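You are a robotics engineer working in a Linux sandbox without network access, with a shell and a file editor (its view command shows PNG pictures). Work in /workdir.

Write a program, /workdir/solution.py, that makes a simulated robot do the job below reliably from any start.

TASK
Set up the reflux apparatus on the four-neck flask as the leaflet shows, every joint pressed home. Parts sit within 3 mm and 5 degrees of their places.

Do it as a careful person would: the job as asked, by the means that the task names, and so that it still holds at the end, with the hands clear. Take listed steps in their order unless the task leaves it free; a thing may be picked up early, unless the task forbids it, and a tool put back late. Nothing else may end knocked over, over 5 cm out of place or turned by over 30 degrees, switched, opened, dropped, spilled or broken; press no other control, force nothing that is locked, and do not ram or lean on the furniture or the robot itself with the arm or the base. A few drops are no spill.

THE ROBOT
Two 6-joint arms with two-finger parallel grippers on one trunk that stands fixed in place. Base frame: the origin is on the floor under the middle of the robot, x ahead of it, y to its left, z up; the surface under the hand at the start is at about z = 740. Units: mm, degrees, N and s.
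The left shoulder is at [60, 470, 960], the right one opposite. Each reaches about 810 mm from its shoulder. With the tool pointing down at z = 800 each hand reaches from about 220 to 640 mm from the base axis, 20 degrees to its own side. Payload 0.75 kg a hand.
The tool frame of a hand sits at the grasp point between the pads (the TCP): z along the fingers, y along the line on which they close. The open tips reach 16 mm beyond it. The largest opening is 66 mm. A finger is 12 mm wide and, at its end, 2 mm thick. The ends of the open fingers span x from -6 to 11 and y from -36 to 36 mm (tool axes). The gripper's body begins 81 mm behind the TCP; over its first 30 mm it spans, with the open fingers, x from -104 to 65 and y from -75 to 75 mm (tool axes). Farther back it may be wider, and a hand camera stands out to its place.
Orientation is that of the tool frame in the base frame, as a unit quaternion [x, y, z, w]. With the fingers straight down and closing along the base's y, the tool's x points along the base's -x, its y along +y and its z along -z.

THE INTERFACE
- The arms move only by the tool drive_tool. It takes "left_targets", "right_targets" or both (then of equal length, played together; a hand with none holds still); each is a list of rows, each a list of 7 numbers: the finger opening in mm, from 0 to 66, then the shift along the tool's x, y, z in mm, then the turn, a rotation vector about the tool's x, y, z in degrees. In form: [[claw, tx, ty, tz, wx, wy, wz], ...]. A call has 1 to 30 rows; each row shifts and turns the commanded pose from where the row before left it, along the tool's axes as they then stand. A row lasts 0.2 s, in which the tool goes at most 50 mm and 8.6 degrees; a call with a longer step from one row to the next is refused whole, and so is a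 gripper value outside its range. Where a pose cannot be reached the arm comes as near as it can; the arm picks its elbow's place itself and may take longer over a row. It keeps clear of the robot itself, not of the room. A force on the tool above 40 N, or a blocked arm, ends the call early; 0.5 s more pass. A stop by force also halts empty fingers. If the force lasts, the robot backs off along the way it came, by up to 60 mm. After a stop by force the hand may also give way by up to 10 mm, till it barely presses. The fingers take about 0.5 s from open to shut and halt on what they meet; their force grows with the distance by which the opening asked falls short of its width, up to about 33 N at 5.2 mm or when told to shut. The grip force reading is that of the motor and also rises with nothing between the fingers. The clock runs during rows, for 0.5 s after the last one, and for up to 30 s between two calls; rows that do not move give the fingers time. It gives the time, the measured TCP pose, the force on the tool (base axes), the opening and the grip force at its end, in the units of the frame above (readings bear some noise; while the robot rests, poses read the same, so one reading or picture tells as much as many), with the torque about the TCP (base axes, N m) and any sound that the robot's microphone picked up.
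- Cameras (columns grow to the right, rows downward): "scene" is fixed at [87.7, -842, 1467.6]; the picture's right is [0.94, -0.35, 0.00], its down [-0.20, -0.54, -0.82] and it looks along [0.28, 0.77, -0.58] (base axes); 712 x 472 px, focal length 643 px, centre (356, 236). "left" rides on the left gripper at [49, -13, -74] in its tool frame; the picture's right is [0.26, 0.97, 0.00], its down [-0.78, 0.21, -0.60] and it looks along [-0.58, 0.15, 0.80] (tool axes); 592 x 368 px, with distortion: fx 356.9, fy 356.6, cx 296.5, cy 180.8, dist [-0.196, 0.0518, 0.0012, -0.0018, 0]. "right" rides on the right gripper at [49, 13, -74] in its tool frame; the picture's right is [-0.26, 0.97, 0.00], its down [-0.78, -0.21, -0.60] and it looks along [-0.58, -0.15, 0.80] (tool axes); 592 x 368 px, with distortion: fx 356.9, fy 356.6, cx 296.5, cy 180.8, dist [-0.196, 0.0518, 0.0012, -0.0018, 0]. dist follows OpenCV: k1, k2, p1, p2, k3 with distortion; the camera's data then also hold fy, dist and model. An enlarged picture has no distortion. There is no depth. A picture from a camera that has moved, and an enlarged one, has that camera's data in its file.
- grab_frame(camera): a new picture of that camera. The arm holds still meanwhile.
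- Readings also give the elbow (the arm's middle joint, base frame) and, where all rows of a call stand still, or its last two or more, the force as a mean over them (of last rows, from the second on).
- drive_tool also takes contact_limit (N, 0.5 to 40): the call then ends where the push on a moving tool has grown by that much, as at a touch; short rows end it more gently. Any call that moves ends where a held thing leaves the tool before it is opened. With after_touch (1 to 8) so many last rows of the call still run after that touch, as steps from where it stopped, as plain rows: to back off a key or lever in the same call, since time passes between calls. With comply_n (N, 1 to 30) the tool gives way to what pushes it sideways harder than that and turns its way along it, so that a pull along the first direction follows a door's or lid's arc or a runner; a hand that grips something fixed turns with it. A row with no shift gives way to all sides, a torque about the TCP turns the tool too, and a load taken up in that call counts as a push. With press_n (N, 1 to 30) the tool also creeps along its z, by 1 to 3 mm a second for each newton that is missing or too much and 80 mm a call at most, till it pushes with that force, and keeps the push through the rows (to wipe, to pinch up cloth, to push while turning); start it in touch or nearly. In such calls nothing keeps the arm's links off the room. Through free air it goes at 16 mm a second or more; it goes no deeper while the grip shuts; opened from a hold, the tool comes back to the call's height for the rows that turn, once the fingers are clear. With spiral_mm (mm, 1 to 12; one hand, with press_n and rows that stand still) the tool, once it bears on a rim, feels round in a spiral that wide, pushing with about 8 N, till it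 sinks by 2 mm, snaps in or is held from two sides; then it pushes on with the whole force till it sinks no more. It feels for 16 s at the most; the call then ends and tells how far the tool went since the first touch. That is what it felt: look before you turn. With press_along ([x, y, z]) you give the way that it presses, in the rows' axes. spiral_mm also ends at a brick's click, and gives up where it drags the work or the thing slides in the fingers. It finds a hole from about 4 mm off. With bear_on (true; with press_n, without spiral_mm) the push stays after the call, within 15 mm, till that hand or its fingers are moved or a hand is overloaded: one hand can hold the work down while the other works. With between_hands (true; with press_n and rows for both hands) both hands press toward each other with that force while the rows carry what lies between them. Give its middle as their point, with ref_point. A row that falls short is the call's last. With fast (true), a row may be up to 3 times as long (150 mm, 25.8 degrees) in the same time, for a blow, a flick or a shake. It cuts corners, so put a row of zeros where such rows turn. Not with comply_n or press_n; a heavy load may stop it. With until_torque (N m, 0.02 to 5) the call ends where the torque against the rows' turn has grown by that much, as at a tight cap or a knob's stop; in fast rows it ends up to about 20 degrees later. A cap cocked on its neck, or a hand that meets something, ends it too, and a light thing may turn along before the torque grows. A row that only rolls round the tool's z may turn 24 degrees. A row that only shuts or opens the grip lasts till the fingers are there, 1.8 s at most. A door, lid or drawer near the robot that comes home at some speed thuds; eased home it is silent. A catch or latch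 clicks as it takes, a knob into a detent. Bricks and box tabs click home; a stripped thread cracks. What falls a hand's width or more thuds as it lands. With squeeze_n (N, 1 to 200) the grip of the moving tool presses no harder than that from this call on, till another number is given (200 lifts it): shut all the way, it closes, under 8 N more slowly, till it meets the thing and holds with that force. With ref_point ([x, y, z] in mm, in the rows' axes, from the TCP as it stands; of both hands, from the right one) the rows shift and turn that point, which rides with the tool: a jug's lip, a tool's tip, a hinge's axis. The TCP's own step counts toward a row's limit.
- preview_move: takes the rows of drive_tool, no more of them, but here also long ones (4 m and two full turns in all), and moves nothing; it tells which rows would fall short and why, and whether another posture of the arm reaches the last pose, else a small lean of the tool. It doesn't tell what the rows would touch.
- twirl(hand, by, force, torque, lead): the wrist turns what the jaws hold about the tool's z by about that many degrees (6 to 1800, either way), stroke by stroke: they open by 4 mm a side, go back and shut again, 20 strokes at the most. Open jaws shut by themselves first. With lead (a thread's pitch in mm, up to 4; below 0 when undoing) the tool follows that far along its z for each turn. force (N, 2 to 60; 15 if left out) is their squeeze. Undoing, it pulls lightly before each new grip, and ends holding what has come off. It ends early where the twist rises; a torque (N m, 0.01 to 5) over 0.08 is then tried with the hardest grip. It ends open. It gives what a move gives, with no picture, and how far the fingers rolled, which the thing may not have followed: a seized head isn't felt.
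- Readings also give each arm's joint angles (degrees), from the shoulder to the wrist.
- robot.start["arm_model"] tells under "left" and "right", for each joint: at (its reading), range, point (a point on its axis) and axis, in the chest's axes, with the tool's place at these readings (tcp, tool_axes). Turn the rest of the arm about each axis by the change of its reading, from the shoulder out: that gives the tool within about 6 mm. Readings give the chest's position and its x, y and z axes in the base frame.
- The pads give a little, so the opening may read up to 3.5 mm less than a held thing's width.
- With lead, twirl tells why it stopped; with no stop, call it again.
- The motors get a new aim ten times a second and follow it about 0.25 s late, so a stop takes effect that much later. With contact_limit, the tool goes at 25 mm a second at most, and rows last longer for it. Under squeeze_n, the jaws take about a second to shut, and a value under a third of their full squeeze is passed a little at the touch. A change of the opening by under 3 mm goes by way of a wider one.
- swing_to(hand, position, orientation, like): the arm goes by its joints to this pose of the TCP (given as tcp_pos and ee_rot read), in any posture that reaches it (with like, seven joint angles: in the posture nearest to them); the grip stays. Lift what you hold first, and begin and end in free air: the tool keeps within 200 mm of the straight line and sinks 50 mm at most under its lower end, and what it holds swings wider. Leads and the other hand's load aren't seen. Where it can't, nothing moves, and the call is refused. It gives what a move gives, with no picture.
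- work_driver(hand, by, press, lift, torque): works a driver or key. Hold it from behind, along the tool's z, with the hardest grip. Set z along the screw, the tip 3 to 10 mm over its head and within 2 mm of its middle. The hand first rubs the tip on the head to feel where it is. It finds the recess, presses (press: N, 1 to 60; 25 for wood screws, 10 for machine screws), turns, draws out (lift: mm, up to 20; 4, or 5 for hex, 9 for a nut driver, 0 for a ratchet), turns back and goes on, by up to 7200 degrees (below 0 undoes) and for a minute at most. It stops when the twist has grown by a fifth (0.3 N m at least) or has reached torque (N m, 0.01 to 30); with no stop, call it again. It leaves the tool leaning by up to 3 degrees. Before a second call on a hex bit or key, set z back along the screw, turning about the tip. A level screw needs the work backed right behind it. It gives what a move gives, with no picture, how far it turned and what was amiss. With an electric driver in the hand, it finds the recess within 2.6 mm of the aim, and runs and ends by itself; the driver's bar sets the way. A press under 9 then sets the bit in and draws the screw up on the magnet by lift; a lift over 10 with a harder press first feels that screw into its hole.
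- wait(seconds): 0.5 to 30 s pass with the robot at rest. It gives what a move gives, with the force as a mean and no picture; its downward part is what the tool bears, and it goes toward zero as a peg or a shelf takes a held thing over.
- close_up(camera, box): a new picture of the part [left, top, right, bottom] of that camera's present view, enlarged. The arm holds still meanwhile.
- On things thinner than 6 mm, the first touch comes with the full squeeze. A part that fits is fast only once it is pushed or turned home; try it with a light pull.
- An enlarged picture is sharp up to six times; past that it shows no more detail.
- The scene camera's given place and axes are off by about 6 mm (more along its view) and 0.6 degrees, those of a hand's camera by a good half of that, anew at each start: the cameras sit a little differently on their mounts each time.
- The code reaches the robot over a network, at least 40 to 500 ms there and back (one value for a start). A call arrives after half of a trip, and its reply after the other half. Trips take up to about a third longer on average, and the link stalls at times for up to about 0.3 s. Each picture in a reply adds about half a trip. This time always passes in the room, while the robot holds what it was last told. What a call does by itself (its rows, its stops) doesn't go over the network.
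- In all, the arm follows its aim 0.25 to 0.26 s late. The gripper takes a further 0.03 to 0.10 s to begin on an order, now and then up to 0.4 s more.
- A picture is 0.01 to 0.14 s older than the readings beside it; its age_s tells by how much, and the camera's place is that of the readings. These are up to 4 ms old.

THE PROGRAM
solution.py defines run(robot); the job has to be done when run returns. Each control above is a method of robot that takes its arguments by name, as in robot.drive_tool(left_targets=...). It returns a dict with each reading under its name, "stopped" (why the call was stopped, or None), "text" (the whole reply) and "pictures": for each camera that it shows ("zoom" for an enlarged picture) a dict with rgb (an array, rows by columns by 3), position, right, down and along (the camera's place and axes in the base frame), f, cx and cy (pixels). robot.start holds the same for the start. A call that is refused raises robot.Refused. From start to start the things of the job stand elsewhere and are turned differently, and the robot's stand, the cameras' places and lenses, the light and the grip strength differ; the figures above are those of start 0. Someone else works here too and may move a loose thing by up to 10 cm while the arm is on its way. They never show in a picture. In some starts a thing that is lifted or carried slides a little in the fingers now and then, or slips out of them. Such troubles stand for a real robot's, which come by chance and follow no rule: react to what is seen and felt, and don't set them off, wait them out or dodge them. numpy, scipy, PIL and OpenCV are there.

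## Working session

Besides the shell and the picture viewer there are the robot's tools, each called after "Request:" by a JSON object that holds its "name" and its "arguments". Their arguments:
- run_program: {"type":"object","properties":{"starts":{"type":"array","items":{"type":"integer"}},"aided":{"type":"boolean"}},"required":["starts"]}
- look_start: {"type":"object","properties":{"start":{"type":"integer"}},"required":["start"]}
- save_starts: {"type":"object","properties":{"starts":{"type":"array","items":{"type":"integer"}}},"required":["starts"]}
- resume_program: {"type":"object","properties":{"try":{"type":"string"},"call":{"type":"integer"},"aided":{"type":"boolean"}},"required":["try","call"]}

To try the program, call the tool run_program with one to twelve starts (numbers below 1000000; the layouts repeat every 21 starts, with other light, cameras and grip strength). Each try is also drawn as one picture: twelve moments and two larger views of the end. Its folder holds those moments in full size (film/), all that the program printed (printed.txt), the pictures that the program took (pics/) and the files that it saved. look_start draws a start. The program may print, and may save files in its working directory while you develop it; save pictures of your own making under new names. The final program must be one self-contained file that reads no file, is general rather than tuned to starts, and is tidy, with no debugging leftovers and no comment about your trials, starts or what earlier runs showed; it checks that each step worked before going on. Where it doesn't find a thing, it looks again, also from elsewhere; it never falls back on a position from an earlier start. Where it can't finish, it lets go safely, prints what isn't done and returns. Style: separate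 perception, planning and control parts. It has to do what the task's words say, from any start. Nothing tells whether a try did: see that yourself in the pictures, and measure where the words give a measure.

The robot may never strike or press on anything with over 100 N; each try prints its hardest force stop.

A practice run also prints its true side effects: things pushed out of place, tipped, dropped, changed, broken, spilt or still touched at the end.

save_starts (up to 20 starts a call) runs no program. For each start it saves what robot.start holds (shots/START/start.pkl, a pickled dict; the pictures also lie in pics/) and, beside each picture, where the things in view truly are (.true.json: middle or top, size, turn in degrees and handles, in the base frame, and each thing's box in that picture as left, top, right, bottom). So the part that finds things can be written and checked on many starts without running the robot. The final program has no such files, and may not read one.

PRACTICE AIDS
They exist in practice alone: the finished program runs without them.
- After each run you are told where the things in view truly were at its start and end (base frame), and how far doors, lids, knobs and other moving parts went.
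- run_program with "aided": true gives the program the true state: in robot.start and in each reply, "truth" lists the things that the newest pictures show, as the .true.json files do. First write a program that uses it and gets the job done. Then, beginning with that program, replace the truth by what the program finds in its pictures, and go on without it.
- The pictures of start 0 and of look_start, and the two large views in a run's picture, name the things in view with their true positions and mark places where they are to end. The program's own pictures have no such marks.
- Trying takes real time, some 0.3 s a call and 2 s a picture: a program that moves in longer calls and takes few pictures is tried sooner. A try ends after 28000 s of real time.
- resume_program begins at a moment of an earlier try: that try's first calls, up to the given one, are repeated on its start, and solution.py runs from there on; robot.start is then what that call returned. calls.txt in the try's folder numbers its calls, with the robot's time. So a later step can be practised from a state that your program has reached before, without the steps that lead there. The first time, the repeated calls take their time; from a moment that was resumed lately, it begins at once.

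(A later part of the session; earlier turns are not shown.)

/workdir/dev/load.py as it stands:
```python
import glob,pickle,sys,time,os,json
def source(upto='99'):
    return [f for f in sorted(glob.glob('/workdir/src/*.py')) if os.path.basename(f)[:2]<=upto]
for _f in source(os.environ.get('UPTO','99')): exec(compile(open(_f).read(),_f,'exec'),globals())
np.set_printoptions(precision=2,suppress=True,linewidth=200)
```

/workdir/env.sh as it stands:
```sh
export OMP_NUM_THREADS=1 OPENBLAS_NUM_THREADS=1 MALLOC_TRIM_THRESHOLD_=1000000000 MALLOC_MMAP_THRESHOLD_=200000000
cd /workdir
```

```bash
cd /workdir; cat src/70_job.py
```

```text
class Mover:
    """Moves the arms through the room, and looks at things from where they are best seen."""

    def __init__(self, robot):
        self.body = Body(robot)
        self.arms, self.watch = self.body.arms, Watch(self.body)
        self.world = self.watch.world
        self.planner = Planner(self.world, self.arms)

    def frame(self, name):
        return self.world.frame(name, self.watch.postures)

    def tool(self, hand):
        return self.world.kinematics(hand).forward(self.arms[hand].q)

    def held(self, hand):
        return next((name for name, holder in self.world.holders.items() if holder == hand), None)

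    def go(self, hand, posture, also=Solids()):
        arm = self.arms[hand]
        route = self.planner.route(hand, posture, also)
        if route is None:
            raise Setback(f'the {hand} arm finds no free way')
        arm.travel(route[1:], 0.7 if self.held(hand) else 1.0)

    def line(self, hand, tool, **options):
        self.arms[hand].line(self.world.kinematics(hand), tool, **options)

    def park(self, hand):
        if np.abs(self.arms[hand].q - Planner.PARKED[hand]).max() > 4:
            self.go(hand, Planner.PARKED[hand])

    def open_wide(self, hand):
        if self.arms[hand].claw < Arm.WIDEST and self.planner.space(hand).clearance(self.arms[hand].q) > 22:
            self.arms[hand].grip(Arm.WIDEST)

    def look_at(self, points, hands=HANDS, margin=30.0, **wishes):
        """A list with one view of the points from a free hand; it is empty if none gets to see them."""
        offers = [offer for hand in hands if not self.held(hand) for offer in self.planner.viewpoints(hand, points, **wishes)]
        for _, hand, posture in sorted(offers, key=lambda offer: -offer[0])[:4]:
            route = self.planner.route(hand, posture, tries=120)
            if route:
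                self.open_wide(hand)
                self.arms[hand].travel(route[1:])
                self.open_wide(hand)
                return [self.watch.take(hand, points, margin)]
        return []

    def _unknown_side(self, place, views):
        """A doubt that is largest in the direction in which the views tell least about a place."""
        knowledge = 0.1 * np.eye(3)
        for view in views:
            eye = self.world.eye(view.picture.camera, view.postures)
            if view.picture.shows(carry(inverse(eye), place), 20):
                along = unit(place - eye[:3, 3])
                knowledge += np.eye(3) - np.outer(along, along)
        return np.linalg.inv(knowledge)

    def _sweep(self):
        """Places on the table that together cover the work place."""
        middle = self.world.frame('stand')[:3, 3] if 'stand' in self.world.anchors else np.array([430, -50, TABLE])
        return [middle + (x, y, 50) for x, y in ((0, 260), (0, -230), (60, 60), (-40, -60), (-120, 150), (100, -200))]

    def survey(self):
        """Looks the work place over from above, and finds all things of the job."""
        self.planner.lacking = set(SHAPES)
        views = self.watch.first_views()
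        self.park('right')
        views += self.watch.overview()
        for attempt in range(3):
            places = self._sweep()
            for hand, turn in (('left', (0, 2, 4, 0)), ('right', (1, 3, 5, 1))):
                for i in turn:
                    area = places[i] + 200 * np.array([(0, -1, 0), (0, 1, 0), (0, 0, 0)])
                    views += self.look_at(area, [hand], 300, doubt=self._unknown_side(places[i], views), nearest=330)
                self.park(hand)
            self.watch.take_stock(views)
            if 'stand' in self.world.anchors:
                return self.find([name for name in SHAPES if name != 'stand'], views, located=True)
        raise Setback('the flask is not to be seen')

    def find(self, names, views, located=False):
        """Looks for things from ever new places, until it is sure where they are."""
        leads = {name: [carry(self.frame(name), SHAPES[name].middle * UP)] * 2 if name in self.world.anchors else []
                 for name in names}
        looks = dict.fromkeys(names, 0)
        while True:
            for name in names if not located else ():
                self.watch.recognise(name, views)
            located = False
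            self.planner.lacking = {name for name in PARTS if name not in self.world.anchors}
            names = [name for name in names if not self.watch.settles(name, views)
                     and looks[name] < (12 if name in self.planner.lacking else 3)]
            if not names:
                break
            name = min(names, key=looks.get)
            fresh = self._look_for(name, leads[name], looks[name], views)
            looks[name] += 1
            self.watch.absorb(fresh)
            views = views + fresh
        if self.planner.lacking:
            raise Setback(f"the {' and the '.join(sorted(self.planner.lacking))} cannot be found")

    def _look_for(self, name, leads, looks, views):
        """New views of where a thing is thought to be, was last, is hinted at, or might be."""
        if name in self.world.anchors:
            points, margin = self.watch.marks_of(name), 60
        elif name == 'leaflet':
            points, margin = self.world.frame('stand')[None, :3, 3] + (200, -100, 130), 400
        else:
            hints = Search(self.world, views).hints(name)
            places = [*leads, *hints[:2], *hints[:1], *self._sweep()]
            points, margin = places[looks % len(places)][None], 140
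        doubt = self._unknown_side(points.mean(0), views[-3:])
        fresh = self.look_at(points, margin=margin, about_things=[name], doubt=doubt, nearest=200 + margin / 2)
        return fresh + [self.watch.take('scene', points, margin)] * 1 if looks % 2 == 0 else fresh


class Handler(Mover):
    """Picks parts up, passes them from hand to hand and puts them in their places, by eye and by feel."""

    STAND_OFF = (130.0, 100.0, 75.0)
    NUDGED = (2, 2, 1, 1.5, 1.5, 2)                 # what may have happened to a part that stands loose
    GRIPPED = (1.5, 0.5, 1.5, 0.7, 2.5, 0.7)        # to a part as the fingers close, in the tool's axes
    SLID = [(1.5, 0.2, 1.5, 0.2, 1.5, 0.2), (6, 1, 6, 1, 10, 1)]
    RIM = (7, 4, 1.5, -1, -3, -5.5, -9)             # mm above a socket's mouth at which the tip is steered
    LAG = 3.0                                       # mm by which the tip may trail before it counts as caught

    def _pivot(self, name):
        """The tool's axes, at the point of a part's axis that lies between the pads."""
        hold = inverse(self.world.local(name))
        pads = carry(hold, 8 * UP)
        return pose(hold[:3, :3], pads[2] * UP)

    def _track(self, name, views, spreads, pivot=pose()):
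        """Follows a thing into new views, allowing for ever larger moves; tells whether they show it."""
        before = self.world.mean.copy(), self.world.covariance.copy()
        for spread in spreads:
            self.world.loosen(name, spread, pivot)
            self.watch.absorb(views)
            if self.watch.confirms(name, views):
                return True
            self.world.mean, self.world.covariance = (values.copy() for values in before)
        return False

    def check_table(self, views):
        """Finds again those loose things that the views show to have moved."""
        moved = [name for name in self.world.anchors if name not in ('stand', 'leaflet')
                 and not self.world.holders[name] and self.watch.denies(name, views)]
        if moved:
            self.find(moved, views)
        return bool(moved)

    def _sight(self, name, hand, others=()):
        """Makes sure from a hand's camera, and from others if need be, that a part is where it was."""
        pivot, views = pose(place=PARTS[name].middle * UP), []
        for camera in (hand, 'scene', *others):
            views.append(self.watch.take(camera, self.watch.marks_of(name), 60))
            if self._track(name, views, [self.NUDGED], pivot):
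                return views
        self.find([name], views + self.watch.overview())
        raise Setback(f'the {name} was not where it had been')

    def _approach(self, name, reach):
        """Brings an open hand up to a part by sight, and stops short of it."""
        hand, kinematics = reach.hand, self.world.kinematics(reach.hand)
        self.park(other(hand)) if not self.held(other(hand)) else None
        self.open_wide(hand)
        stops = self.planner.stand_off(reach, self.STAND_OFF)
        if self.planner.space(hand).clearance(stops[0][1]) < 8:
            self.arms[hand].grip(reach.opening)
        self.go(hand, stops[0][1])
        self.arms[hand].grip(reach.opening) if self.arms[hand].claw != reach.opening else None
        for i, (back, _) in enumerate(stops):
            if i:
                self.line(hand, lifted(self.frame(name) @ reach.hold, -back))
            views = self._sight(name, hand)
            step = gap(reach.frame @ reach.hold, self.frame(name) @ reach.hold)
            if not self.world.holders[name] and (self.check_table(views) or norm(step[:3]) > 6 or norm(step[3:]) > 5):
                raise Setback(f'things near the {name} are not where they had been')

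    def _grasp(self, name, reach):
        hand, arm = reach.hand, self.arms[reach.hand]
        self._approach(name, reach)
        tool, pads = self.frame(name) @ reach.hold, 8 * UP
        try:
            self.line(hand, lifted(tool, -6), pace=8)
            for _ in range(3):
                arm.edge(self.world.kinematics(hand), tool, pads)
                if norm(carry(self.tool(hand), pads) - carry(tool, pads)) < 1:
                    break
            local = inverse(self.tool(hand)) @ self.frame(name)
            arm.grip(0)
            if not -4.5 < arm.width - reach.width < 2.5:
                raise Setback(f'the fingers closed to {arm.width:.0f} mm, not on the {name}')
        except Setback:
            self._withdraw(hand, reach.opening)
            raise
        self.world.put(name, centred(local), (0.2, 0.2, 0.2, 0.1, 0.1, 5), hand)
        self.world.loosen(name, self.GRIPPED, self._pivot(name))

    def _withdraw(self, hand, opening):
        self.arms[hand].relax()
        self.arms[hand].grip(opening)
        self.line(hand, lifted(self.tool(hand), -BACK), pace=8)

    def check_hold(self, name, near=()):
        """Finds how a part sits in the fingers, and how the things named near stand to it."""
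        hand = self.world.holders[name]
        if self.arms[hand].width < 2:
            raise Setback(f'the {name} slipped from the fingers')
        points = np.r_[self.watch.marks_of(name), np.reshape(near, (-1, 3))]
        views = [self.watch.take(hand), self.watch.take('scene', points)]
        for attempt in range(3):
            if self._track(name, views, self.SLID, self._pivot(name)):
                return views
            views += self.look_at(points, about_things=[name], doubt=self._unknown_side(points.mean(0), views))
        frame = Search(self.world, views).locate(name, 3.0)
        if frame is not None and norm(carry(inverse(frame), self.tool(hand)[:3, 3])[:2]) < 25:
            self.world.put(name, inverse(self.tool(hand)) @ frame, Watch.FOUND[True], hand)
            self.world.fit(name, views)
        raise Setback(f'the {name} has shifted in the fingers')

    def pick(self, name, reach):
        self._grasp(name, reach)
        self.line(reach.hand, shifted(self.tool(reach.hand), reach.lift), pace=6, free=False)
        self.check_hold(name)

    def hand_over(self, name, gift, take):
        self.park(take.hand)
        self.go(gift.hand, gift.posture)
        self.check_hold(name)
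        self._grasp(name, take)
        self._withdraw(gift.hand, gift.opening)
        self.check_hold(name)

    def put(self, name, reach, home):
        """Lowers a part into a place and lets go of it; one that goes home is pressed until it snaps."""
        hand, lowering = reach.hand, Lowering(self, name, reach)
        self.park(other(hand))
        self.go(hand, self.world.kinematics(hand).nearest(lowering.tool(lowering.top), reach.posture))
        self._take_aim(name, reach, lowering)
        try:
            lowering.descend(home)
        except Setback:
            if self.arms[hand].width > 2:
                self.line(hand, lowering.tool(lowering.top), pace=6, free=False)
            raise
        frame = self.frame(name)
        self.world.put(name, frame, (1, 1, 1.5, 1, 1, 3))
        self._withdraw(hand, reach.opening)

    def _take_aim(self, name, reach, lowering):
        """Looks at a held part and at its place until it is sure how the one lies to the other."""
        mouth = lowering.frame(lowering.depth)[:3, 3]
        views = self.check_hold(name, mouth)
        for _ in range(2):
            doubt = lowering.doubt()
            if np.trace(doubt) < 0.05 * (_ + 1) ** 3:
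                break
            points = np.array([mouth + 3 * lowering.way, self.frame(name)[:3, 3]])
            sweep = self.planner.sweep(reach)
            fresh = self.look_at(points, margin=50, about_things=[name], doubt=doubt, also=sweep)
            self.watch.absorb(fresh)
        step = gap(reach.frame @ reach.hold, lowering.tool(0))
        if norm(step[:3]) > 5 or norm(step[3:]) > 5:
            raise Setback(f'the {name} sits otherwise in the fingers than it did')


def centred(local):
    """A part's frame in the tool's axes, once the pads have pressed its axis into their middle."""
    axis = local[:3, 2]
    between = local[:3, 3] + axis * ((8 * UP - local[:3, 3]) @ axis)
    turn = rotation(np.degrees(np.cross(axis, unit(axis * (1, 0, 1)))))
    return pose(turn @ local[:3, :3], between * (1, 0, 1) + turn @ (local[:3, 3] - between))


class Lowering:
    """The way of a held part down into a place. Heights are mm above where it is to end."""

    RIM = np.array([7, 4, 1.5, -1, -3, -5.5, -9])   # mm above the mouth at which the tip is steered
    LAG = 3.0                                       # mm by which the tip may trail before it counts as caught
    PRESS = 9.0                                     # mm by which the command may go beyond the seat

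    def __init__(self, mover, name, reach):
        self.mover, self.world, self.name, self.hand, self.host = mover, mover.world, name, reach.hand, reach.host
        self.place = inverse(self.world.frame(reach.host)) @ reach.frame
        self.way, self.top = unit(reach.lift), norm(reach.lift)
        self.depth = self.top - HOVER

    def frame(self, height):
        return shifted(self.world.frame(self.host) @ self.place, height * self.way)

    def tool(self, height):
        return self.frame(height) @ inverse(self.world.local(self.name))

    def offset(self):
        """The tip's height, and how far it lies aside."""
        offset = self.mover.frame(self.name)[:3, 3] - self.frame(0)[:3, 3]
        return offset @ self.way, norm(offset - self.way * (offset @ self.way))

    def doubt(self):
        """The covariance of how far the tip lies aside from the mouth."""
        mouth = carry(inverse(self.world.frame(self.host)), self.frame(self.depth)[:3, 3])
        postures, across = self.mover.watch.postures, np.eye(3) - np.outer(self.way, self.way)
        return self.world.doubt(lambda states: (self.world.frame(self.name, postures, states)[:, :3, 3]
                                                - carry(self.world.frame(self.host, state=states), mouth)) @ across)

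    def _step(self, height):
        """Sends the tip to a height, and tells by how much it trails."""
        arm, kinematics, free = self.mover.arms[self.hand], self.world.kinematics(self.hand), height > self.depth + 1
        if self.offset()[0] - height > 12:
            arm.line(kinematics, self.tool(height), pace=6, free=free)
        else:
            arm.edge(kinematics, self.tool(height), self.world.local(self.name)[:3, 3], free)
        if arm.width < 2:
            raise Setback(f'the {self.name} slipped from the fingers')
        return self.offset()[0] - height

    def descend(self, home):
        sounds = self.mover.body.sounds
        sounds.clear()
        entry = [self.depth + 12, *(self.depth + self.RIM)]
        further = np.linspace(entry[-1], 4, int(entry[-1] / (7 if self.depth < 60 else 20)) + 2)[1:]
        for height in [height for height in (*entry, *further) if height >= 4]:
            if self._step(height) > self.LAG and 'snap' not in sounds:
                raise Setback(f'the {self.name} caught on its way in')
            if home and 'snap' in sounds:
                return
        for height in np.arange(1.5, -self.PRESS - 1 if home else -2, -1.5):
            lag = self._step(height)
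            if 'snap' in sounds if home else lag > 1.5:
                return
        if home:
            raise Setback(f'the {self.name} did not snap home')


class Job(Handler):
    """Takes the leaflet's steps in their order, and goes over again what did not work."""

    PATIENCE = 12       # setbacks in a row

    def __init__(self, robot):
        super().__init__(robot)
        self.todo = list(SEATS)
        self.aside, self.reviewed = None, False
        self.origin, self.shunned, self.passes = pose(), [], 0

    def faced(self, name):
        return name in FACINGS and self.passes < 3

    def fetch(self):
        """Picks up the next part, or one that has to be set aside first."""
        self.park('right')
        views = self.watch.overview()
        for name in self.todo:
            self.world.loosen(name, np.array(self.NUDGED) / 3, pose(place=PARTS[name].middle * UP))
        self.watch.absorb(views)
        self.check_table(views)
        places = np.array([self.watch.marks_of(name)[:2] for name in SEATS])
        if self.reviewed is False or norm(places - self.reviewed)[[list(SEATS).index(n) for n in self.todo]].max() > 8:
            self.aside, self.reviewed = self.planner.in_the_way(self.todo), places
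        name = self.aside or self.todo[0]
        reach = self.planner.picking(name, self.faced(name), not self.aside, self.shunned)
        if reach is None:
            self.find([name], views)
            raise Setback(f'no hand gets at the {name}')
        self.origin = reach.frame
        self.shunned.append(reach)
        self.pick(name, reach)

    def deliver(self, name):
        """Brings a held part home, or a step nearer to it."""
        faced, homeward = self.faced(name), name != self.aside and name == self.todo[0]
        reach = homeward and self.planner.seating(name, faced)
        if reach:
            self.put(name, reach, home=True)
            self.todo.remove(name)
            self.passes, self.shunned = 0, []
            return
        self.passes += homeward
        pair = homeward and self.planner.handover(name, faced)
        reach = None if pair and pair[1].direct else self.planner.resting(name, self.todo, faced, self.origin)
        if reach and (reach.direct or not pair):
            self.put(name, reach, home=False)
            self.reviewed, self.shunned = False, []
        elif pair := pair or self.planner.handover(name, faced):
            self.hand_over(name, *pair)
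        else:
            raise Setback(f'there is no place to bring the {name} to')

    def advance(self):
        if 'stand' not in self.world.anchors:
            return self.survey()
        for hand in HANDS:
            if (name := self.held(hand)) and self.arms[hand].width < 2:
                self.world.put(name, shifted(self.frame(name), -UP * (self.frame(name)[2, 3] - TABLE)), np.ones(6))
                self.arms[hand].grip(30)
                return self.find([name], self.watch.overview())
            if name:
                return self.deliver(name)
        if lacking := [name for name in PARTS if name not in self.world.anchors]:
            return self.find(lacking, self.watch.overview())
        return self.fetch()

    def run(self):
        setbacks = 0
        while self.todo and setbacks < self.PATIENCE:
            left = len(self.todo)
            try:
                self.advance()
            except Setback as setback:
                print(f'Going over it again: {setback}.')
                setbacks += 1
            if len(self.todo) < left:
                setbacks = 0
        for hand in HANDS:
            self.park(hand)
        print('Not done: ' + ', '.join(self.todo) if self.todo else 'The apparatus is set up.')


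def run(robot):
    Job(robot).run()
```

```bash
cd /workdir; cat dev/train.py dev/net.py dev/labels.py dev/rec.py dev/pack.py; cat tmp/ev.py; tail -3 tmp/a.log
```

```text
import sys; sys.path.insert(0,'/workdir/dev')
import numpy as np,cv2,pickle,glob,time,json,os,net
from labels import LABELS
cv2.setNumThreads(1); NL=len(LABELS); S=192; G=S//4
FLIP=np.array([LABELS.index(l.replace('left','@').replace('right','left').replace('@','right')) if l.startswith('leaflet') else i for i,l in enumerate(LABELS)])
SIGMA=np.array([2. if l in('clutter','tray') else 1.4 if l.startswith('leaflet') or l in('stand liquid','thermometer stem') else 1. for l in LABELS])
PICK=np.array([.15 if l in('clutter','tray') else .25 if l.startswith('leaflet') else .3 if l.startswith(('rack','holder')) or 'corner' in l else .5 if l.startswith('stand') and l[6:] not in('side','mouth') else .75 if l.startswith(('funnel','condenser')) else 1 for l in LABELS])
def sample(d,rng):
    im=cv2.imdecode(d['jpg'],1); M=d['marks']; w=M[:,4]*PICK[M[:,0].astype(int)]*(M[:,3]>.33)*np.minimum(M[:,3],1.5); H,W=im.shape[:2]
    if w.sum()>0 and rng.random()<.88:
        m=M[rng.choice(len(M),p=w/w.sum())]; z=np.clip(m[3]*np.exp(rng.normal(-.03,.22)),.5,2.6*np.exp(-abs(rng.normal(0,.3))))/m[3]; c=m[1:3]+rng.uniform(-70,70,2)/z
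    else: z=np.exp(rng.normal(-.15,.3)); c=rng.uniform([40,40],[W-40,H-40])
    a=rng.uniform(-np.pi,np.pi) if rng.random()<.5 else rng.normal(0,.15); f=rng.random()<.5; R=np.array([[np.cos(a),-np.sin(a)],[np.sin(a),np.cos(a)]])@(np.diag([-1 if f else 1,1])+rng.normal(0,.03,(2,2)))*z
    if z<.75: im=cv2.GaussianBlur(im,(0,0),.42*np.sqrt(1/z**2-1))
    t=S/2-R@c; im=cv2.warpAffine(im,np.c_[R,t+R@[.5,.5]-.5],(S,S),flags=cv2.INTER_CUBIC,borderValue=(100,100,100))[...,::-1].astype('f4')
    U=M[:,1:3]@R.T+t; vis=M[:,4]>0
    if rng.random()<.25:
        for _ in range(rng.integers(1,3)):
            p=rng.uniform(20,S-20,2); a=rng.uniform(0,7); e=np.array([np.cos(a),np.sin(a)]); n=e[::-1]*[1,-1]; b=rng.uniform(3,14); mask=np.zeros((S,S),'u1'); sp=rng.uniform(20,80)
            cv2.fillPoly(mask,[np.array([p+b*n,p-b*n,p+300*e-sp*n,p+300*e+sp*n]).astype(int)],255,cv2.LINE_AA); al=cv2.GaussianBlur(mask,(0,0),.6).astype('f4')[...,None]/255
            im=im*(1-al)+al*np.float32(rng.uniform(20,75)); u=np.clip(U,0,S-1).astype(int); vis&=mask[u[:,1],u[:,0]]==0
    s=rng.uniform(.75,1.25); C=(s*np.eye(3)+(1-s)/3+rng.normal(0,.025,(3,3)))*np.exp(rng.normal(0,.05,(3,1))+rng.normal(0,.2)); im=cv2.transform(im,C.astype('f4'))+np.float32(rng.normal(0,7))
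    if rng.random()<.3: im=cv2.GaussianBlur(im,(0,0),rng.uniform(.4,1.))
    elif rng.random()<.3: im=cv2.addWeighted(im,1.6,cv2.GaussianBlur(im,(0,0),1.2),-.6,0)
    o=rng.integers(0,64,2); im+=NOISE[o[0]:o[0]+S,o[1]:o[1]+S]*np.float32(rng.uniform(0,2.2)**2)
    Y=np.zeros((G,G,NL),'f4'); Wt=np.ones((G,G,NL),'f4'); x=np.arange(G,dtype='f4')+.5
    for m,u,v in sorted(zip(M,U/4,vis),key=lambda t:t[2]):
        if (u<-4).any() or (u>G+4).any(): continue
        l=FLIP[int(m[0])] if f else int(m[0]); g=np.outer(np.exp(-.5*((x-u[1])/SIGMA[l])**2),np.exp(-.5*((x-u[0])/SIGMA[l])**2))
        if v and .36<m[3]*z<3.6 and (u>0).all() and (u<G).all(): Y[...,l]=np.maximum(Y[...,l],g); Wt[...,l][g>.02]=1
        else: Wt[...,l][g>.003]=0
    return net.prep(np.clip(im,0,255)),Y,Wt
NOISE=np.random.default_rng(0).normal(size=(S+64,S+64,3)).astype('f4')
def peaks(z,thr=-1.5):
    m=cv2.dilate(z,np.ones((3,3),'u1')); i,j,l=np.nonzero((z==m)&(z>thr)); p=np.pad(1/(1+np.exp(-z)),((2,2),(2,2),(0,0))); o=np.arange(-2,3); w=p[i[:,None,None]+2+o[:,None],j[:,None,None]+2+o,l[:,None,None]]**2
    return np.c_[l,(j+.5+(w.sum(1)*o).sum(1)/w.sum((1,2)))*4,(i+.5+(w.sum(2)*o).sum(1)/w.sum((1,2)))*4,p[i+2,j+2,l]]
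def run(P,rgb):
    H,W=rgb.shape[:2]; return net.forward(P,net.prep(np.pad(rgb,((0,-H%32),(0,-W%32),(0,0)),constant_values=100))[None])[0][0]
def evaluate(P,V,detail=False):
    E=[];fp=[]
    for d in V:
        K=peaks(run(P,cv2.imdecode(d['jpg'],1)[...,::-1])); M=d['marks']
        for m in M[(M[:,4]>0)&(M[:,3]>.6)&(M[:,3]<2.6)]:
            k=K[K[:,0]==m[0]]; E.append((m[0],np.linalg.norm(k[:,1:3]-m[1:3],axis=1).min() if len(k) else 99))
        for k in K[K[:,3]>.3]:
            m=M[M[:,0]==k[0]]
            if not len(m) or np.linalg.norm(m[:,1:3]-k[1:3],axis=1).min()>8: fp.append(int(k[0]))
    E=np.array(E); part=np.array([not l.startswith(('leaf','clut','tray')) for l in LABELS])[E[:,0].astype(int)]; e=E[part,1]
    if detail:
        for i,l in enumerate(LABELS): x=E[E[:,0]==i,1]; print('%s %d %.2f %.1f fp%d'%(l,len(x),(x<6).mean(),np.median(x[x<6]),fp.count(i)),end=' | ')
    return 'recall %.3f median %.2f p90 %.2f false/pic %.2f'%((e<6).mean(),np.median(e[e<6]),np.percentile(e[e<6],90),len(fp)/len(V))
def load(pats): return [d for p in pats for f in sorted(glob.glob(p)) for d in pickle.load(open(f+'/marks.pkl','rb'))]
if __name__=='__main__':
    cfg=json.loads(sys.argv[1]); rng=np.random.default_rng(int(time.time())); D=load(cfg['train']); V=load(cfg['val'])[::cfg.get('skip',3)]
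    w=np.array([d.get('w',1)*(.3+np.sqrt((d['marks'][:,4]*PICK[d['marks'][:,0].astype(int)]*(d['marks'][:,3]>.45)).sum())) for d in D]); w=np.cumsum(w/w.sum())
    import mmap
    def shared(v): a=np.frombuffer(mmap.mmap(-1,v.nbytes),v.dtype).reshape(v.shape); a[...]=v; return a
    P=pickle.load(open(cfg['init'],'rb')) if 'init' in cfg else net.init(NL,rng); P={k:shared(v) for k,v in P.items()}; count=shared(np.zeros(1,int)); N=cfg['steps']; L=[]; t0=time.time(); print(len(D),len(V),flush=True)
    child=cfg.get('workers',2)>1 and os.fork()==0; rng=np.random.default_rng(os.getpid()); O=net.Opt(P); A={k:v.copy() for k,v in P.items()}; nxt=cfg.get('every',1000)
    while True:
        count+=1; it=int(count[0])
        if it<=N:
            X,Y,Wt=map(np.array,zip(*[sample(D[min(np.searchsorted(w,rng.random()),len(D)-1)],rng) for _ in range(8)]))
            z,back=net.forward({k:v.copy() for k,v in P.items()},X); np.clip(z,-16,16,out=z); np.exp(z,out=z); p=z/(1+z); p-=Y; g=Y*2; g+=1; Wt*=g; np.multiply(p,Wt,out=g)
            if O.t%10==0: L.append(float((g*p).sum()/(Y*Y*Wt).sum()))
            O.step(P,back(g),cfg['lr']*min(it/200,1,.02+(N-it)/(N*cfg.get('decay',.7))),cfg.get('wd',.02))
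        if not child:
            if O.t%3==0:
                for k in P: A[k]+=np.float32(max(.02,3/O.t))*(P[k]-A[k])
            if it>=nxt or it>N: print(it,round(time.time()-t0),'%.3f'%np.mean(L or [0]),evaluate(A,V),flush=True); L=[]; pickle.dump(A,open(cfg['out']+'~','wb')); os.rename(cfg['out']+'~',cfg['out']); nxt+=cfg.get('every',1000)
        if it>N: break
import numpy as np
from scipy.linalg.blas import sgemm
CH=[32,48,64,64]; NB=[1,2,2,2]; OFFS=[(i,j) for i in range(3) for j in range(3)]
def init(nl,rng):
    P={}
    def add(n,k,a,b,g=1.): P[n]=(rng.normal(size=(k*a,b))*g*np.sqrt(2/(k*a))).astype('f4'); P[n+'b']=np.zeros(b,'f4')
    add('stem',9,48,CH[0],.7)
    for l,c in enumerate(CH):
        if l: add(f'down{l}',1,4*CH[l-1],c)
        for b in range(NB[l]): add(f'enc{l}{b}',9,c,c,.4)
    for l in(2,1,0): add(f'up{l}',1,CH[l+1],4*CH[l],.4); add(f'dec{l}',9,CH[l],CH[l],.4)
    add('hid',1,CH[0],96); add('out',1,96,nl,.05); P['outb']-=7; return P
def s2d(x,k): B,H,W,C=x.shape; return x.reshape(B,H//k,k,W//k,k*C).transpose(0,1,3,2,4).reshape(B,H//k,W//k,k*k*C)
def d2s(x,k): B,H,W,C=x.shape; return x.reshape(B,H,W,k,C//k).transpose(0,1,3,2,4).reshape(B,H*k,W*k,C//k//k)
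def padded(x,relu):
    B,H,W,C=x.shape; n=B*(H+1)*(W+1); buf=np.zeros((n+2*(W+2),C),'f4'); v=buf[W+2:W+2+n].reshape(B,H+1,W+1,C)[:,:H,:W]
    if relu: np.maximum(x,0,out=v)
    else: v[:]=x
    return buf,v
def shifted_gemm(buf,Ws,shape):
    B,H,W=shape; n=B*(H+1)*(W+1); Y=np.empty((n,Ws.shape[2]),'f4'); offs=[i*(W+1)+j for i,j in OFFS]; WT=[w.T for w in Ws]
    for a in range(0,n,512):
        y=Y[a:a+512].T; m=y.shape[1]
        for k,o in enumerate(offs): sgemm(1.,WT[k],buf[a+o:a+o+m].T,float(k>0),y,0,0,1)
    return Y.reshape(B,H+1,W+1,-1)[:,:H,:W]
def forward(P,img):
    """returns logits and a function that takes their gradient"""
    G={}
    def c3(n,x,res=True):
        buf,v=padded(x,res); Ws=P[n].reshape(9,x.shape[3],-1); y=shifted_gemm(buf,Ws,x.shape[:3])+P[n+'b']
        if res: y+=x
        def back(g):
            B,H,W,_=g.shape; gb,_=padded(g,False); N=B*(H+1)*(W+1); D=np.zeros_like(Ws); DT=[d.T for d in D]; offs=[i*(W+1)+j for i,j in OFFS]
            for a in range(0,N,512):
                y=gb[W+2+a:W+2+min(a+512,N)].T; m=y.shape[1]
                for k,o in enumerate(offs): sgemm(1.,y,buf[a+o:a+o+m].T,1.,DT[k],0,1,1)
            G[n]=D.reshape(P[n].shape); G[n+'b']=np.ones(len(gb),'f4')@gb
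            if res: r=shifted_gemm(gb,np.ascontiguousarray(Ws[::-1].transpose(0,2,1)),x.shape[:3])*(x>0); r+=g; return r
        return y,back
    def c1(n,x):
        a=np.maximum(x,0).reshape(-1,x.shape[3]); y=a@P[n]; y+=P[n+'b']
        def back(g):
            g=g.reshape(len(a),-1); G[n]=a.T@g; G[n+'b']=np.ones(len(g),'f4')@g; r=g@P[n].T; r*=a>0; return r.reshape(x.shape)
        return y.reshape(*x.shape[:3],-1),back
    K={}; x,K['stem']=c3('stem',s2d(img,4),False); E=[]
    for l in range(4):
        if l: x,K[f'down{l}']=c1(f'down{l}',s2d(x,2))
        for b in range(NB[l]): x,K[f'enc{l}{b}']=c3(f'enc{l}{b}',x)
        E.append(x)
    for l in(2,1,0):
        u,K[f'up{l}']=c1(f'up{l}',x); x,K[f'dec{l}']=c3(f'dec{l}',E[l]+d2s(u,2))
    x,K['hid']=c1('hid',x); x,K['out']=c1('out',x)
    def backward(g):
        g=K['hid'](K['out'](g)); S=[]
        for l in(0,1,2): g=K[f'dec{l}'](g); S.append(g); g=K[f'up{l}'](s2d(g,2))
        for l in(3,2,1,0):
            if l<3: g=g+S[l]
            for b in range(NB[l])[::-1]: g=K[f'enc{l}{b}'](g)
            if l: g=d2s(K[f'down{l}'](g),2)
        K['stem'](g); return G
    return x,backward
def prep(rgb): return (np.sqrt(rgb.astype('f4'))-10)*np.float32(.35)
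def orth(G):
    X=G.T if G.shape[0]>G.shape[1] else G; X=X/(np.linalg.norm(X)+1e-12)
    for _ in range(5): A=X@X.T; X=3.4445*X+(-4.775*A+2.0315*A@A)@X
    return X.T if G.shape[0]>G.shape[1] else X
class Opt:
    def __init__(s,P): s.m={k:np.zeros_like(v) for k,v in P.items()}; s.v={k:np.zeros_like(v) for k,v in P.items()}; s.t=0; s.n=None
    def step(s,P,G,lr,wd=.02):
        s.t+=1; n=np.sqrt(sum(float((g*g).sum()) for g in G.values())); s.n=n if s.n is None else .98*s.n+.02*min(n,2*s.n); c=np.float32(min(1,1.5*s.n/n))
        for k,g in G.items():
            g=g*c
            if g.ndim==2 and k!='out': s.m[k]=.95*s.m[k]+g; P[k]*=np.float32(1-lr*wd); P[k]-=np.float32(lr*max(1,g.shape[1]/g.shape[0])**.5)*orth(g+.95*s.m[k])
            else: s.m[k]=.9*s.m[k]+.1*g; s.v[k]=.995*s.v[k]+.005*g*g; P[k]-=np.float32(lr*.25)*s.m[k]/np.float32(1-.9**s.t)/(np.sqrt(s.v[k]/np.float32(1-.995**s.t))+np.float32(1e-8))
if __name__=='__main__':
    import time; rng=np.random.default_rng(0); P=init(48,rng); P['out']*=20; print(sum(v.size for v in P.values()))
    x=rng.normal(size=(2,64,96,3)).astype('f4'); y,b=forward(P,x); g=rng.normal(size=y.shape).astype('f4'); G=b(g)
    for k in('stem','enc10','down2','up1','dec0','enc31b','hid'):
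        d=G[k]/np.linalg.norm(G[k])*.003; f=lambda s:(forward({**P,k:P[k]+s*d},x)[0].astype(float)*g).sum(); print(k,(f(1)-f(-1))/2,(G[k]*d).sum())
    x=rng.normal(size=(8,192,192,3)).astype('f4'); O=Opt(P); t=time.process_time()
    for _ in range(5): y,b=forward(P,x); G=b(y)
    print((time.process_time()-t)/5); t=time.process_time(); O.step(P,G,.01); print(time.process_time()-t)
"""marks of every well-posed picture of the given runs -> marks.pkl in each"""
from fitthings import *
LABELS=sorted({l for s in SHAPES.values() for l,_ in s.marks})+['clutter','tray']
def marks_of(p,C,poses,other,bodies):
    out=[]; solids={k:shape_of(k).solids.at(F) for k,F in poses.items()}; I=inverse(C)
    items=[(k,[l for l,_ in shape_of(k).marks],carry(F,[m for _,m in shape_of(k).marks])) for k,F in poses.items()]
    for i,t in enumerate(other):
        solids[i]=others_of([t]); items.append((i,['tray' if t['size'][2]<35 and t['size'][0]>100 else 'clutter'],np.array([t['centre']],float)))
    for k,L,X in items:
        Y=carry(I,X); ok=p.shows(Y,-12)
        if not ok.any(): continue
        S=bodies
        for j,s in solids.items():
            if j!=k: S=S+s
        vis=in_sight(X,C[:3,3],S,3 if k in PARTS else 8)&p.shows(Y,1)
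        if k in('stand','holder','rack'): vis&=in_sight(X,C[:3,3],solids[k],20)|np.isin(L,['stand liquid','stand clamp'])
        if str(k)[:4]=='leaf': vis&=carry(inverse(poses[k]),C[:3,3])[0]<-60
        for l,u,y,v in zip(np.array(L)[ok],p.pixels(Y[ok]),Y[ok],vis[ok]): out.append((LABELS.index(l),*u,p.focal[0]/y[2],v))
    return np.array(out,'f4').reshape(-1,5)
if __name__=='__main__':
  for d in sys.argv[1:]:
    start,K,pics=load_run(d); D=pickle.load(open(d+'/fit.pkl','rb')); M=Model(K,pics); M.x=D['x']; out=[]
    for p,q in zip(pics,D['q']):
        C=D['Ts'][p.g]
        if q<.38 and not(q==0 and D['n'][p.g]>40): continue
        out.append(dict(jpg=p.raw['jpg'],marks=marks_of(p,C,D['poses'],D['other'],screens_for(K,M,p,{},Solids(),C)),cam=p.camera))
    pickle.dump(out,open(d+'/marks.pkl','wb')); print(d,len(out),len(pics),sum(o['marks'][:,4].sum() for o in out),flush=True)
import pickle,cv2,numpy as np,time
class Recorder:
    """dev only: passes calls through and logs pictures with readings and truth"""
    def __init__(s,robot):
        s.robot=robot; s.start=robot.start; s.Refused=robot.Refused; s.last={k:v for k,v in robot.start.items() if k not in('pictures',)}; s.pics=[]; s.note={}; s.truth=list(robot.start.get('truth') or []); s.calls=0; s.f=open('pics.pkl','wb')
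        pickle.dump({k:v for k,v in robot.start.items() if k!='pictures'},s.f); s.wide={}
        for cam,p in robot.start['pictures'].items(): s.keep(cam,None,p,robot.start.get('truth'))
    def keep(s,cam,box,p,truth):
        d={k:v for k,v in p.items() if k!='rgb'}
        d.update(cam=cam,box=box,truth=truth,call=s.calls,note=pickle.loads(pickle.dumps(s.note() if callable(s.note) else s.note)),read={k:v for k,v in s.last.items() if k.startswith(('left','right','time'))},size=p['rgb'].shape[1::-1],
          jpg=cv2.imencode('.jpg',p['rgb'][...,::-1],[cv2.IMWRITE_JPEG_QUALITY,96,cv2.IMWRITE_JPEG_SAMPLING_FACTOR,cv2.IMWRITE_JPEG_SAMPLING_FACTOR_444])[1])
        pickle.dump(d,s.f); s.f.flush()
    def __getattr__(s,name):
        def call(**kw):
            s.calls+=1; r=getattr(s.robot,name)(**kw)
            if 'left_tcp_pos' in r: s.last=r
            for k,p in (r.get('pictures') or {}).items(): s.keep(kw.get('camera',k),kw.get('box'),p,r.get('truth'))
            if r.get('pictures'): s.truth=r.get('truth') or []
            return r
        return call
def read(path):
    out=[]
    with open(path,'rb') as f:
        try:
            while True: out.append(pickle.load(f))
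        except (EOFError,pickle.UnpicklingError): pass
    return out[0],out[1:]
def rgb(p): return cv2.imdecode(p['jpg'],1)[...,::-1].copy()
"""nets/x.pkl -> src/95_network.py"""
import sys,pickle,io,lzma,base64,numpy as np
def pack(P,step):
    order=['stem','enc00']+[n for l in(1,2,3) for n in(f'down{l}',f'enc{l}0',f'enc{l}1')]+[n for l in(2,1,0) for n in(f'up{l}',f'dec{l}')]+['hid','out']; A=[]
    for n in order:
        W=P[n]; k=3 if n[:3] in('ste','enc','dec') else 1; s=(np.sqrt((W*W).mean(0))*step*{'stem':.15,'out':.15,'hid':.2,'enc00':.4,'dec0':.4,'up0':.4,'down1':.4}.get(n,.7 if n[3:4]=='1' or n=='up1' else 1)).astype('f2')
        A+=[np.clip(np.round(W/s),-127,127).astype('i1').reshape(k,k,-1,W.shape[1]),np.array([s,P[n+'b']],'f2')]
    f=io.BytesIO(); np.savez(f,*A); t=base64.b85encode(lzma.compress(f.getvalue(),filters=[dict(id=lzma.FILTER_LZMA2,preset=9|lzma.PRESET_EXTREME,lc=0,lp=0,pb=0)])).decode()
    return t,{**P,**{n:(a*b[0].astype('f4')).reshape(P[n].shape) for n,a,b in zip(order,A[::2],A[1::2])}}
if __name__=='__main__':
    t,_=pack(pickle.load(open(sys.argv[1],'rb')),float(sys.argv[2])); print(len(t))
    open('/workdir/src/95_network.py','w').write('# '+'-'*74+"\n# The weights of MarkFinder's network, layer by layer\n# "+'-'*74+'\nNETWORK = """\n'+'\n'.join(t[i:i+120] for i in range(0,len(t),120))+'\n"""\n')
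import sys; sys.path.insert(0,'/workdir/dev')
from train import *
P=pickle.load(open(sys.argv[1],'rb')); V=load(sys.argv[2:]); E=[]
for d in V:
    im=cv2.imdecode(d['jpg'],1)[...,::-1]; M=d['marks']; M=M[M[:,4]>0]; r=[]
    for lv in (1,.7,.5):
        K=peaks(run(P,cv2.resize(im,None,fx=lv,fy=lv,interpolation=cv2.INTER_AREA)),-3); K[:,1:3]/=lv
        for m in M:
            k=K[K[:,0]==m[0]]; e=np.linalg.norm(k[:,1:3]-m[1:3],axis=1)*lv; ok=e<6
            E.append((m[0],m[3]*lv,k[ok,3].max() if ok.any() else 0,e.min()/lv/m[3] if ok.any() else np.nan))
E=np.array(E); edges=[.35,.5,.7,1,1.4,1.8,2.4,3.4]
for name in sorted({l.split()[0] for l in LABELS}):
    sel=np.isin(E[:,0],[i for i,l in enumerate(LABELS) if l.startswith(name)])
    print('%-12s'%name,*['%4d %.2f/%.2f %.1f |'%(len(x),(x[:,2]>.2).mean(),np.median(x[:,2]),np.nanmedian(x[:,3])) for a,b in zip(edges,edges[1:]) for x in [E[sel&(E[:,1]>a)&(E[:,1]<b)]]])
x=E[(E[:,1]>.7)&(E[:,1]<2)]
print(*['%s %.2f'%(l,(x[x[:,0]==i,2]>.2).mean()) for i,l in enumerate(LABELS)],sep=', ')
12000 2438 0.635 recall 0.764 median 1.73 p90 4.20 false/pic 13.50
14000 2706 0.614 recall 0.785 median 1.70 p90 4.30 false/pic 11.87
16000 2981 0.591 recall 0.795 median 1.68 p90 4.03 false/pic 11.01
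```

```bash
cd /workdir; . env.sh; head -60 runs/021_start2016/log.txt | cut -c1-220; python3 dev/look.py 021 3 4 6 7 10 11
```

```text
   0    0   0  survey
   6    9   1    look_at [(6, 'left')]
   8   12   2    look_at [(7, 'left')]
  10   15   2    look_at [(8, 'left')]
  12   19   2    look_at [(9, 'left')]
  16   31   2    look_at [(10, 'right')]
  19   39   2    look_at [(11, 'right')]
  21   44   3    look_at [(12, 'right')]
  23   46   3    look_at [(13, 'right')]
  25   54   3   take_stock v8,9,10,11,12,13
  25   54  13    lacks ['condenser'] sept[0, 0, 0] adap[0, 0, 0] funn[0, 1, 2] ther[0, 0, -2] stop[0, 0, 0] dryi[0, 0, -1] gauge [-5.  0.  0.]
  25   54  13   find adapter,septum,condenser,funnel,drying tube,stopper,thermometer,holder,rack,leaflet v8,9,10,11,12,13
  27   69  14     look_at [(14, 'left')]
  31   80  17     look_at [(16, 'right')]
  34   85  20     look_at [(18, 'left')]
  36   91  22     look_at [(19, 'left')]
  38  100  25     look_at [(20, 'right')]
  41  107  28     look_at [(22, 'right')]
  44  113  30     look_at [(24, 'left')]
  46  118  33     look_at [(25, 'right')]
  49  124  36     look_at [(27, 'right')]
  51  130  38     look_at [(28, 'right')]
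  54  136  42     look_at [(30, 'right')]
  56  144  45     look_at [(31, 'right')]
  59  150  48     look_at [(33, 'left')]
  61  155  51     look_at [(34, 'left')]
  64  165  55     look_at [(36, 'left')]
  64  165  59    !! the condenser cannot be found
  67  165  60  find condenser v37,38,39
  69  174  60    look_at [(40, 'left')]
  72  179  61    look_at [(42, 'right')]
  74  185  62    look_at [(43, 'left')]
  77  191  63    look_at [(45, 'left')]
  77  191  64   cond[-1, 2, 1] gauge [-4.  1.  0.]
  82  201  72   in_the_way None
  82  201  73  pick adapter <r h46 a0 o50 m14.6 stan [426, -276, 740] q[27, 27, 106, 2, 44, 50]>
  86  221  73     track adapter False v49 [(3, 0, 1)] adap[0, 0, 0] gauge [-5.  1. -0.]
  87  221  74     track adapter False v49,50 [(3, 0, 1), (3, 0, 3)] adap[0, 0, 0] gauge [-5.  1. -0.]
  90  221  74    find adapter v49,50,51,52,53
  93  226  74      look_at [(54, 'right')]
  97  235  75      look_at [(56, 'right')]
  99  238  76      look_at [(57, 'right')]
 103  247  77      look_at [(59, 'right')]
 105  252  78      look_at [(60, 'right')]
 108  257  79      look_at [(62, 'left')]
 110  261  80      look_at [(63, 'right')]
 111  261  81     adap[1, 0, -1] gauge [-5.  1.  0.]
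 111  261  81    !! the adapter was not where it had been
 115  267  84  pick adapter <r h48 a-40 o50 m14.5 stan [426, -276, 740] q[9, 36, 101, 45, 62, 46]>
 120  282  84     track adapter True v68 [(3, 2, 1)] adap[1, -2, -1] gauge [-5.  1. -0.]
 120  282  84    find holder,condenser v68
 123  289  85      look_at [(69, 'right')]
 126  294  85      look_at [(71, 'left')]
 129  297  86      look_at [(73, 'left')]
 131  301  87      look_at [(74, 'right')]
 132  301  89     cond[-1, 0, 1] gauge [-4.  1. -0.]
 132  301  89    !! things near the adapter are not where they had been
 136  306  92  pick adapter <r h48 a-40 o50 m14.5 stan [426, -277, 740] q[11, 25, 126, 83, 34, 48]>
 141  325  92     track adapter True v79 [(3, 3, 0)] adap[0, -1, 0] gauge [-5.  1. -0.]
 143  327  93     track adapter False v80 [(3, 1, 0)] adap[0, -1, 0] gauge [-5.  1. -0.]
```

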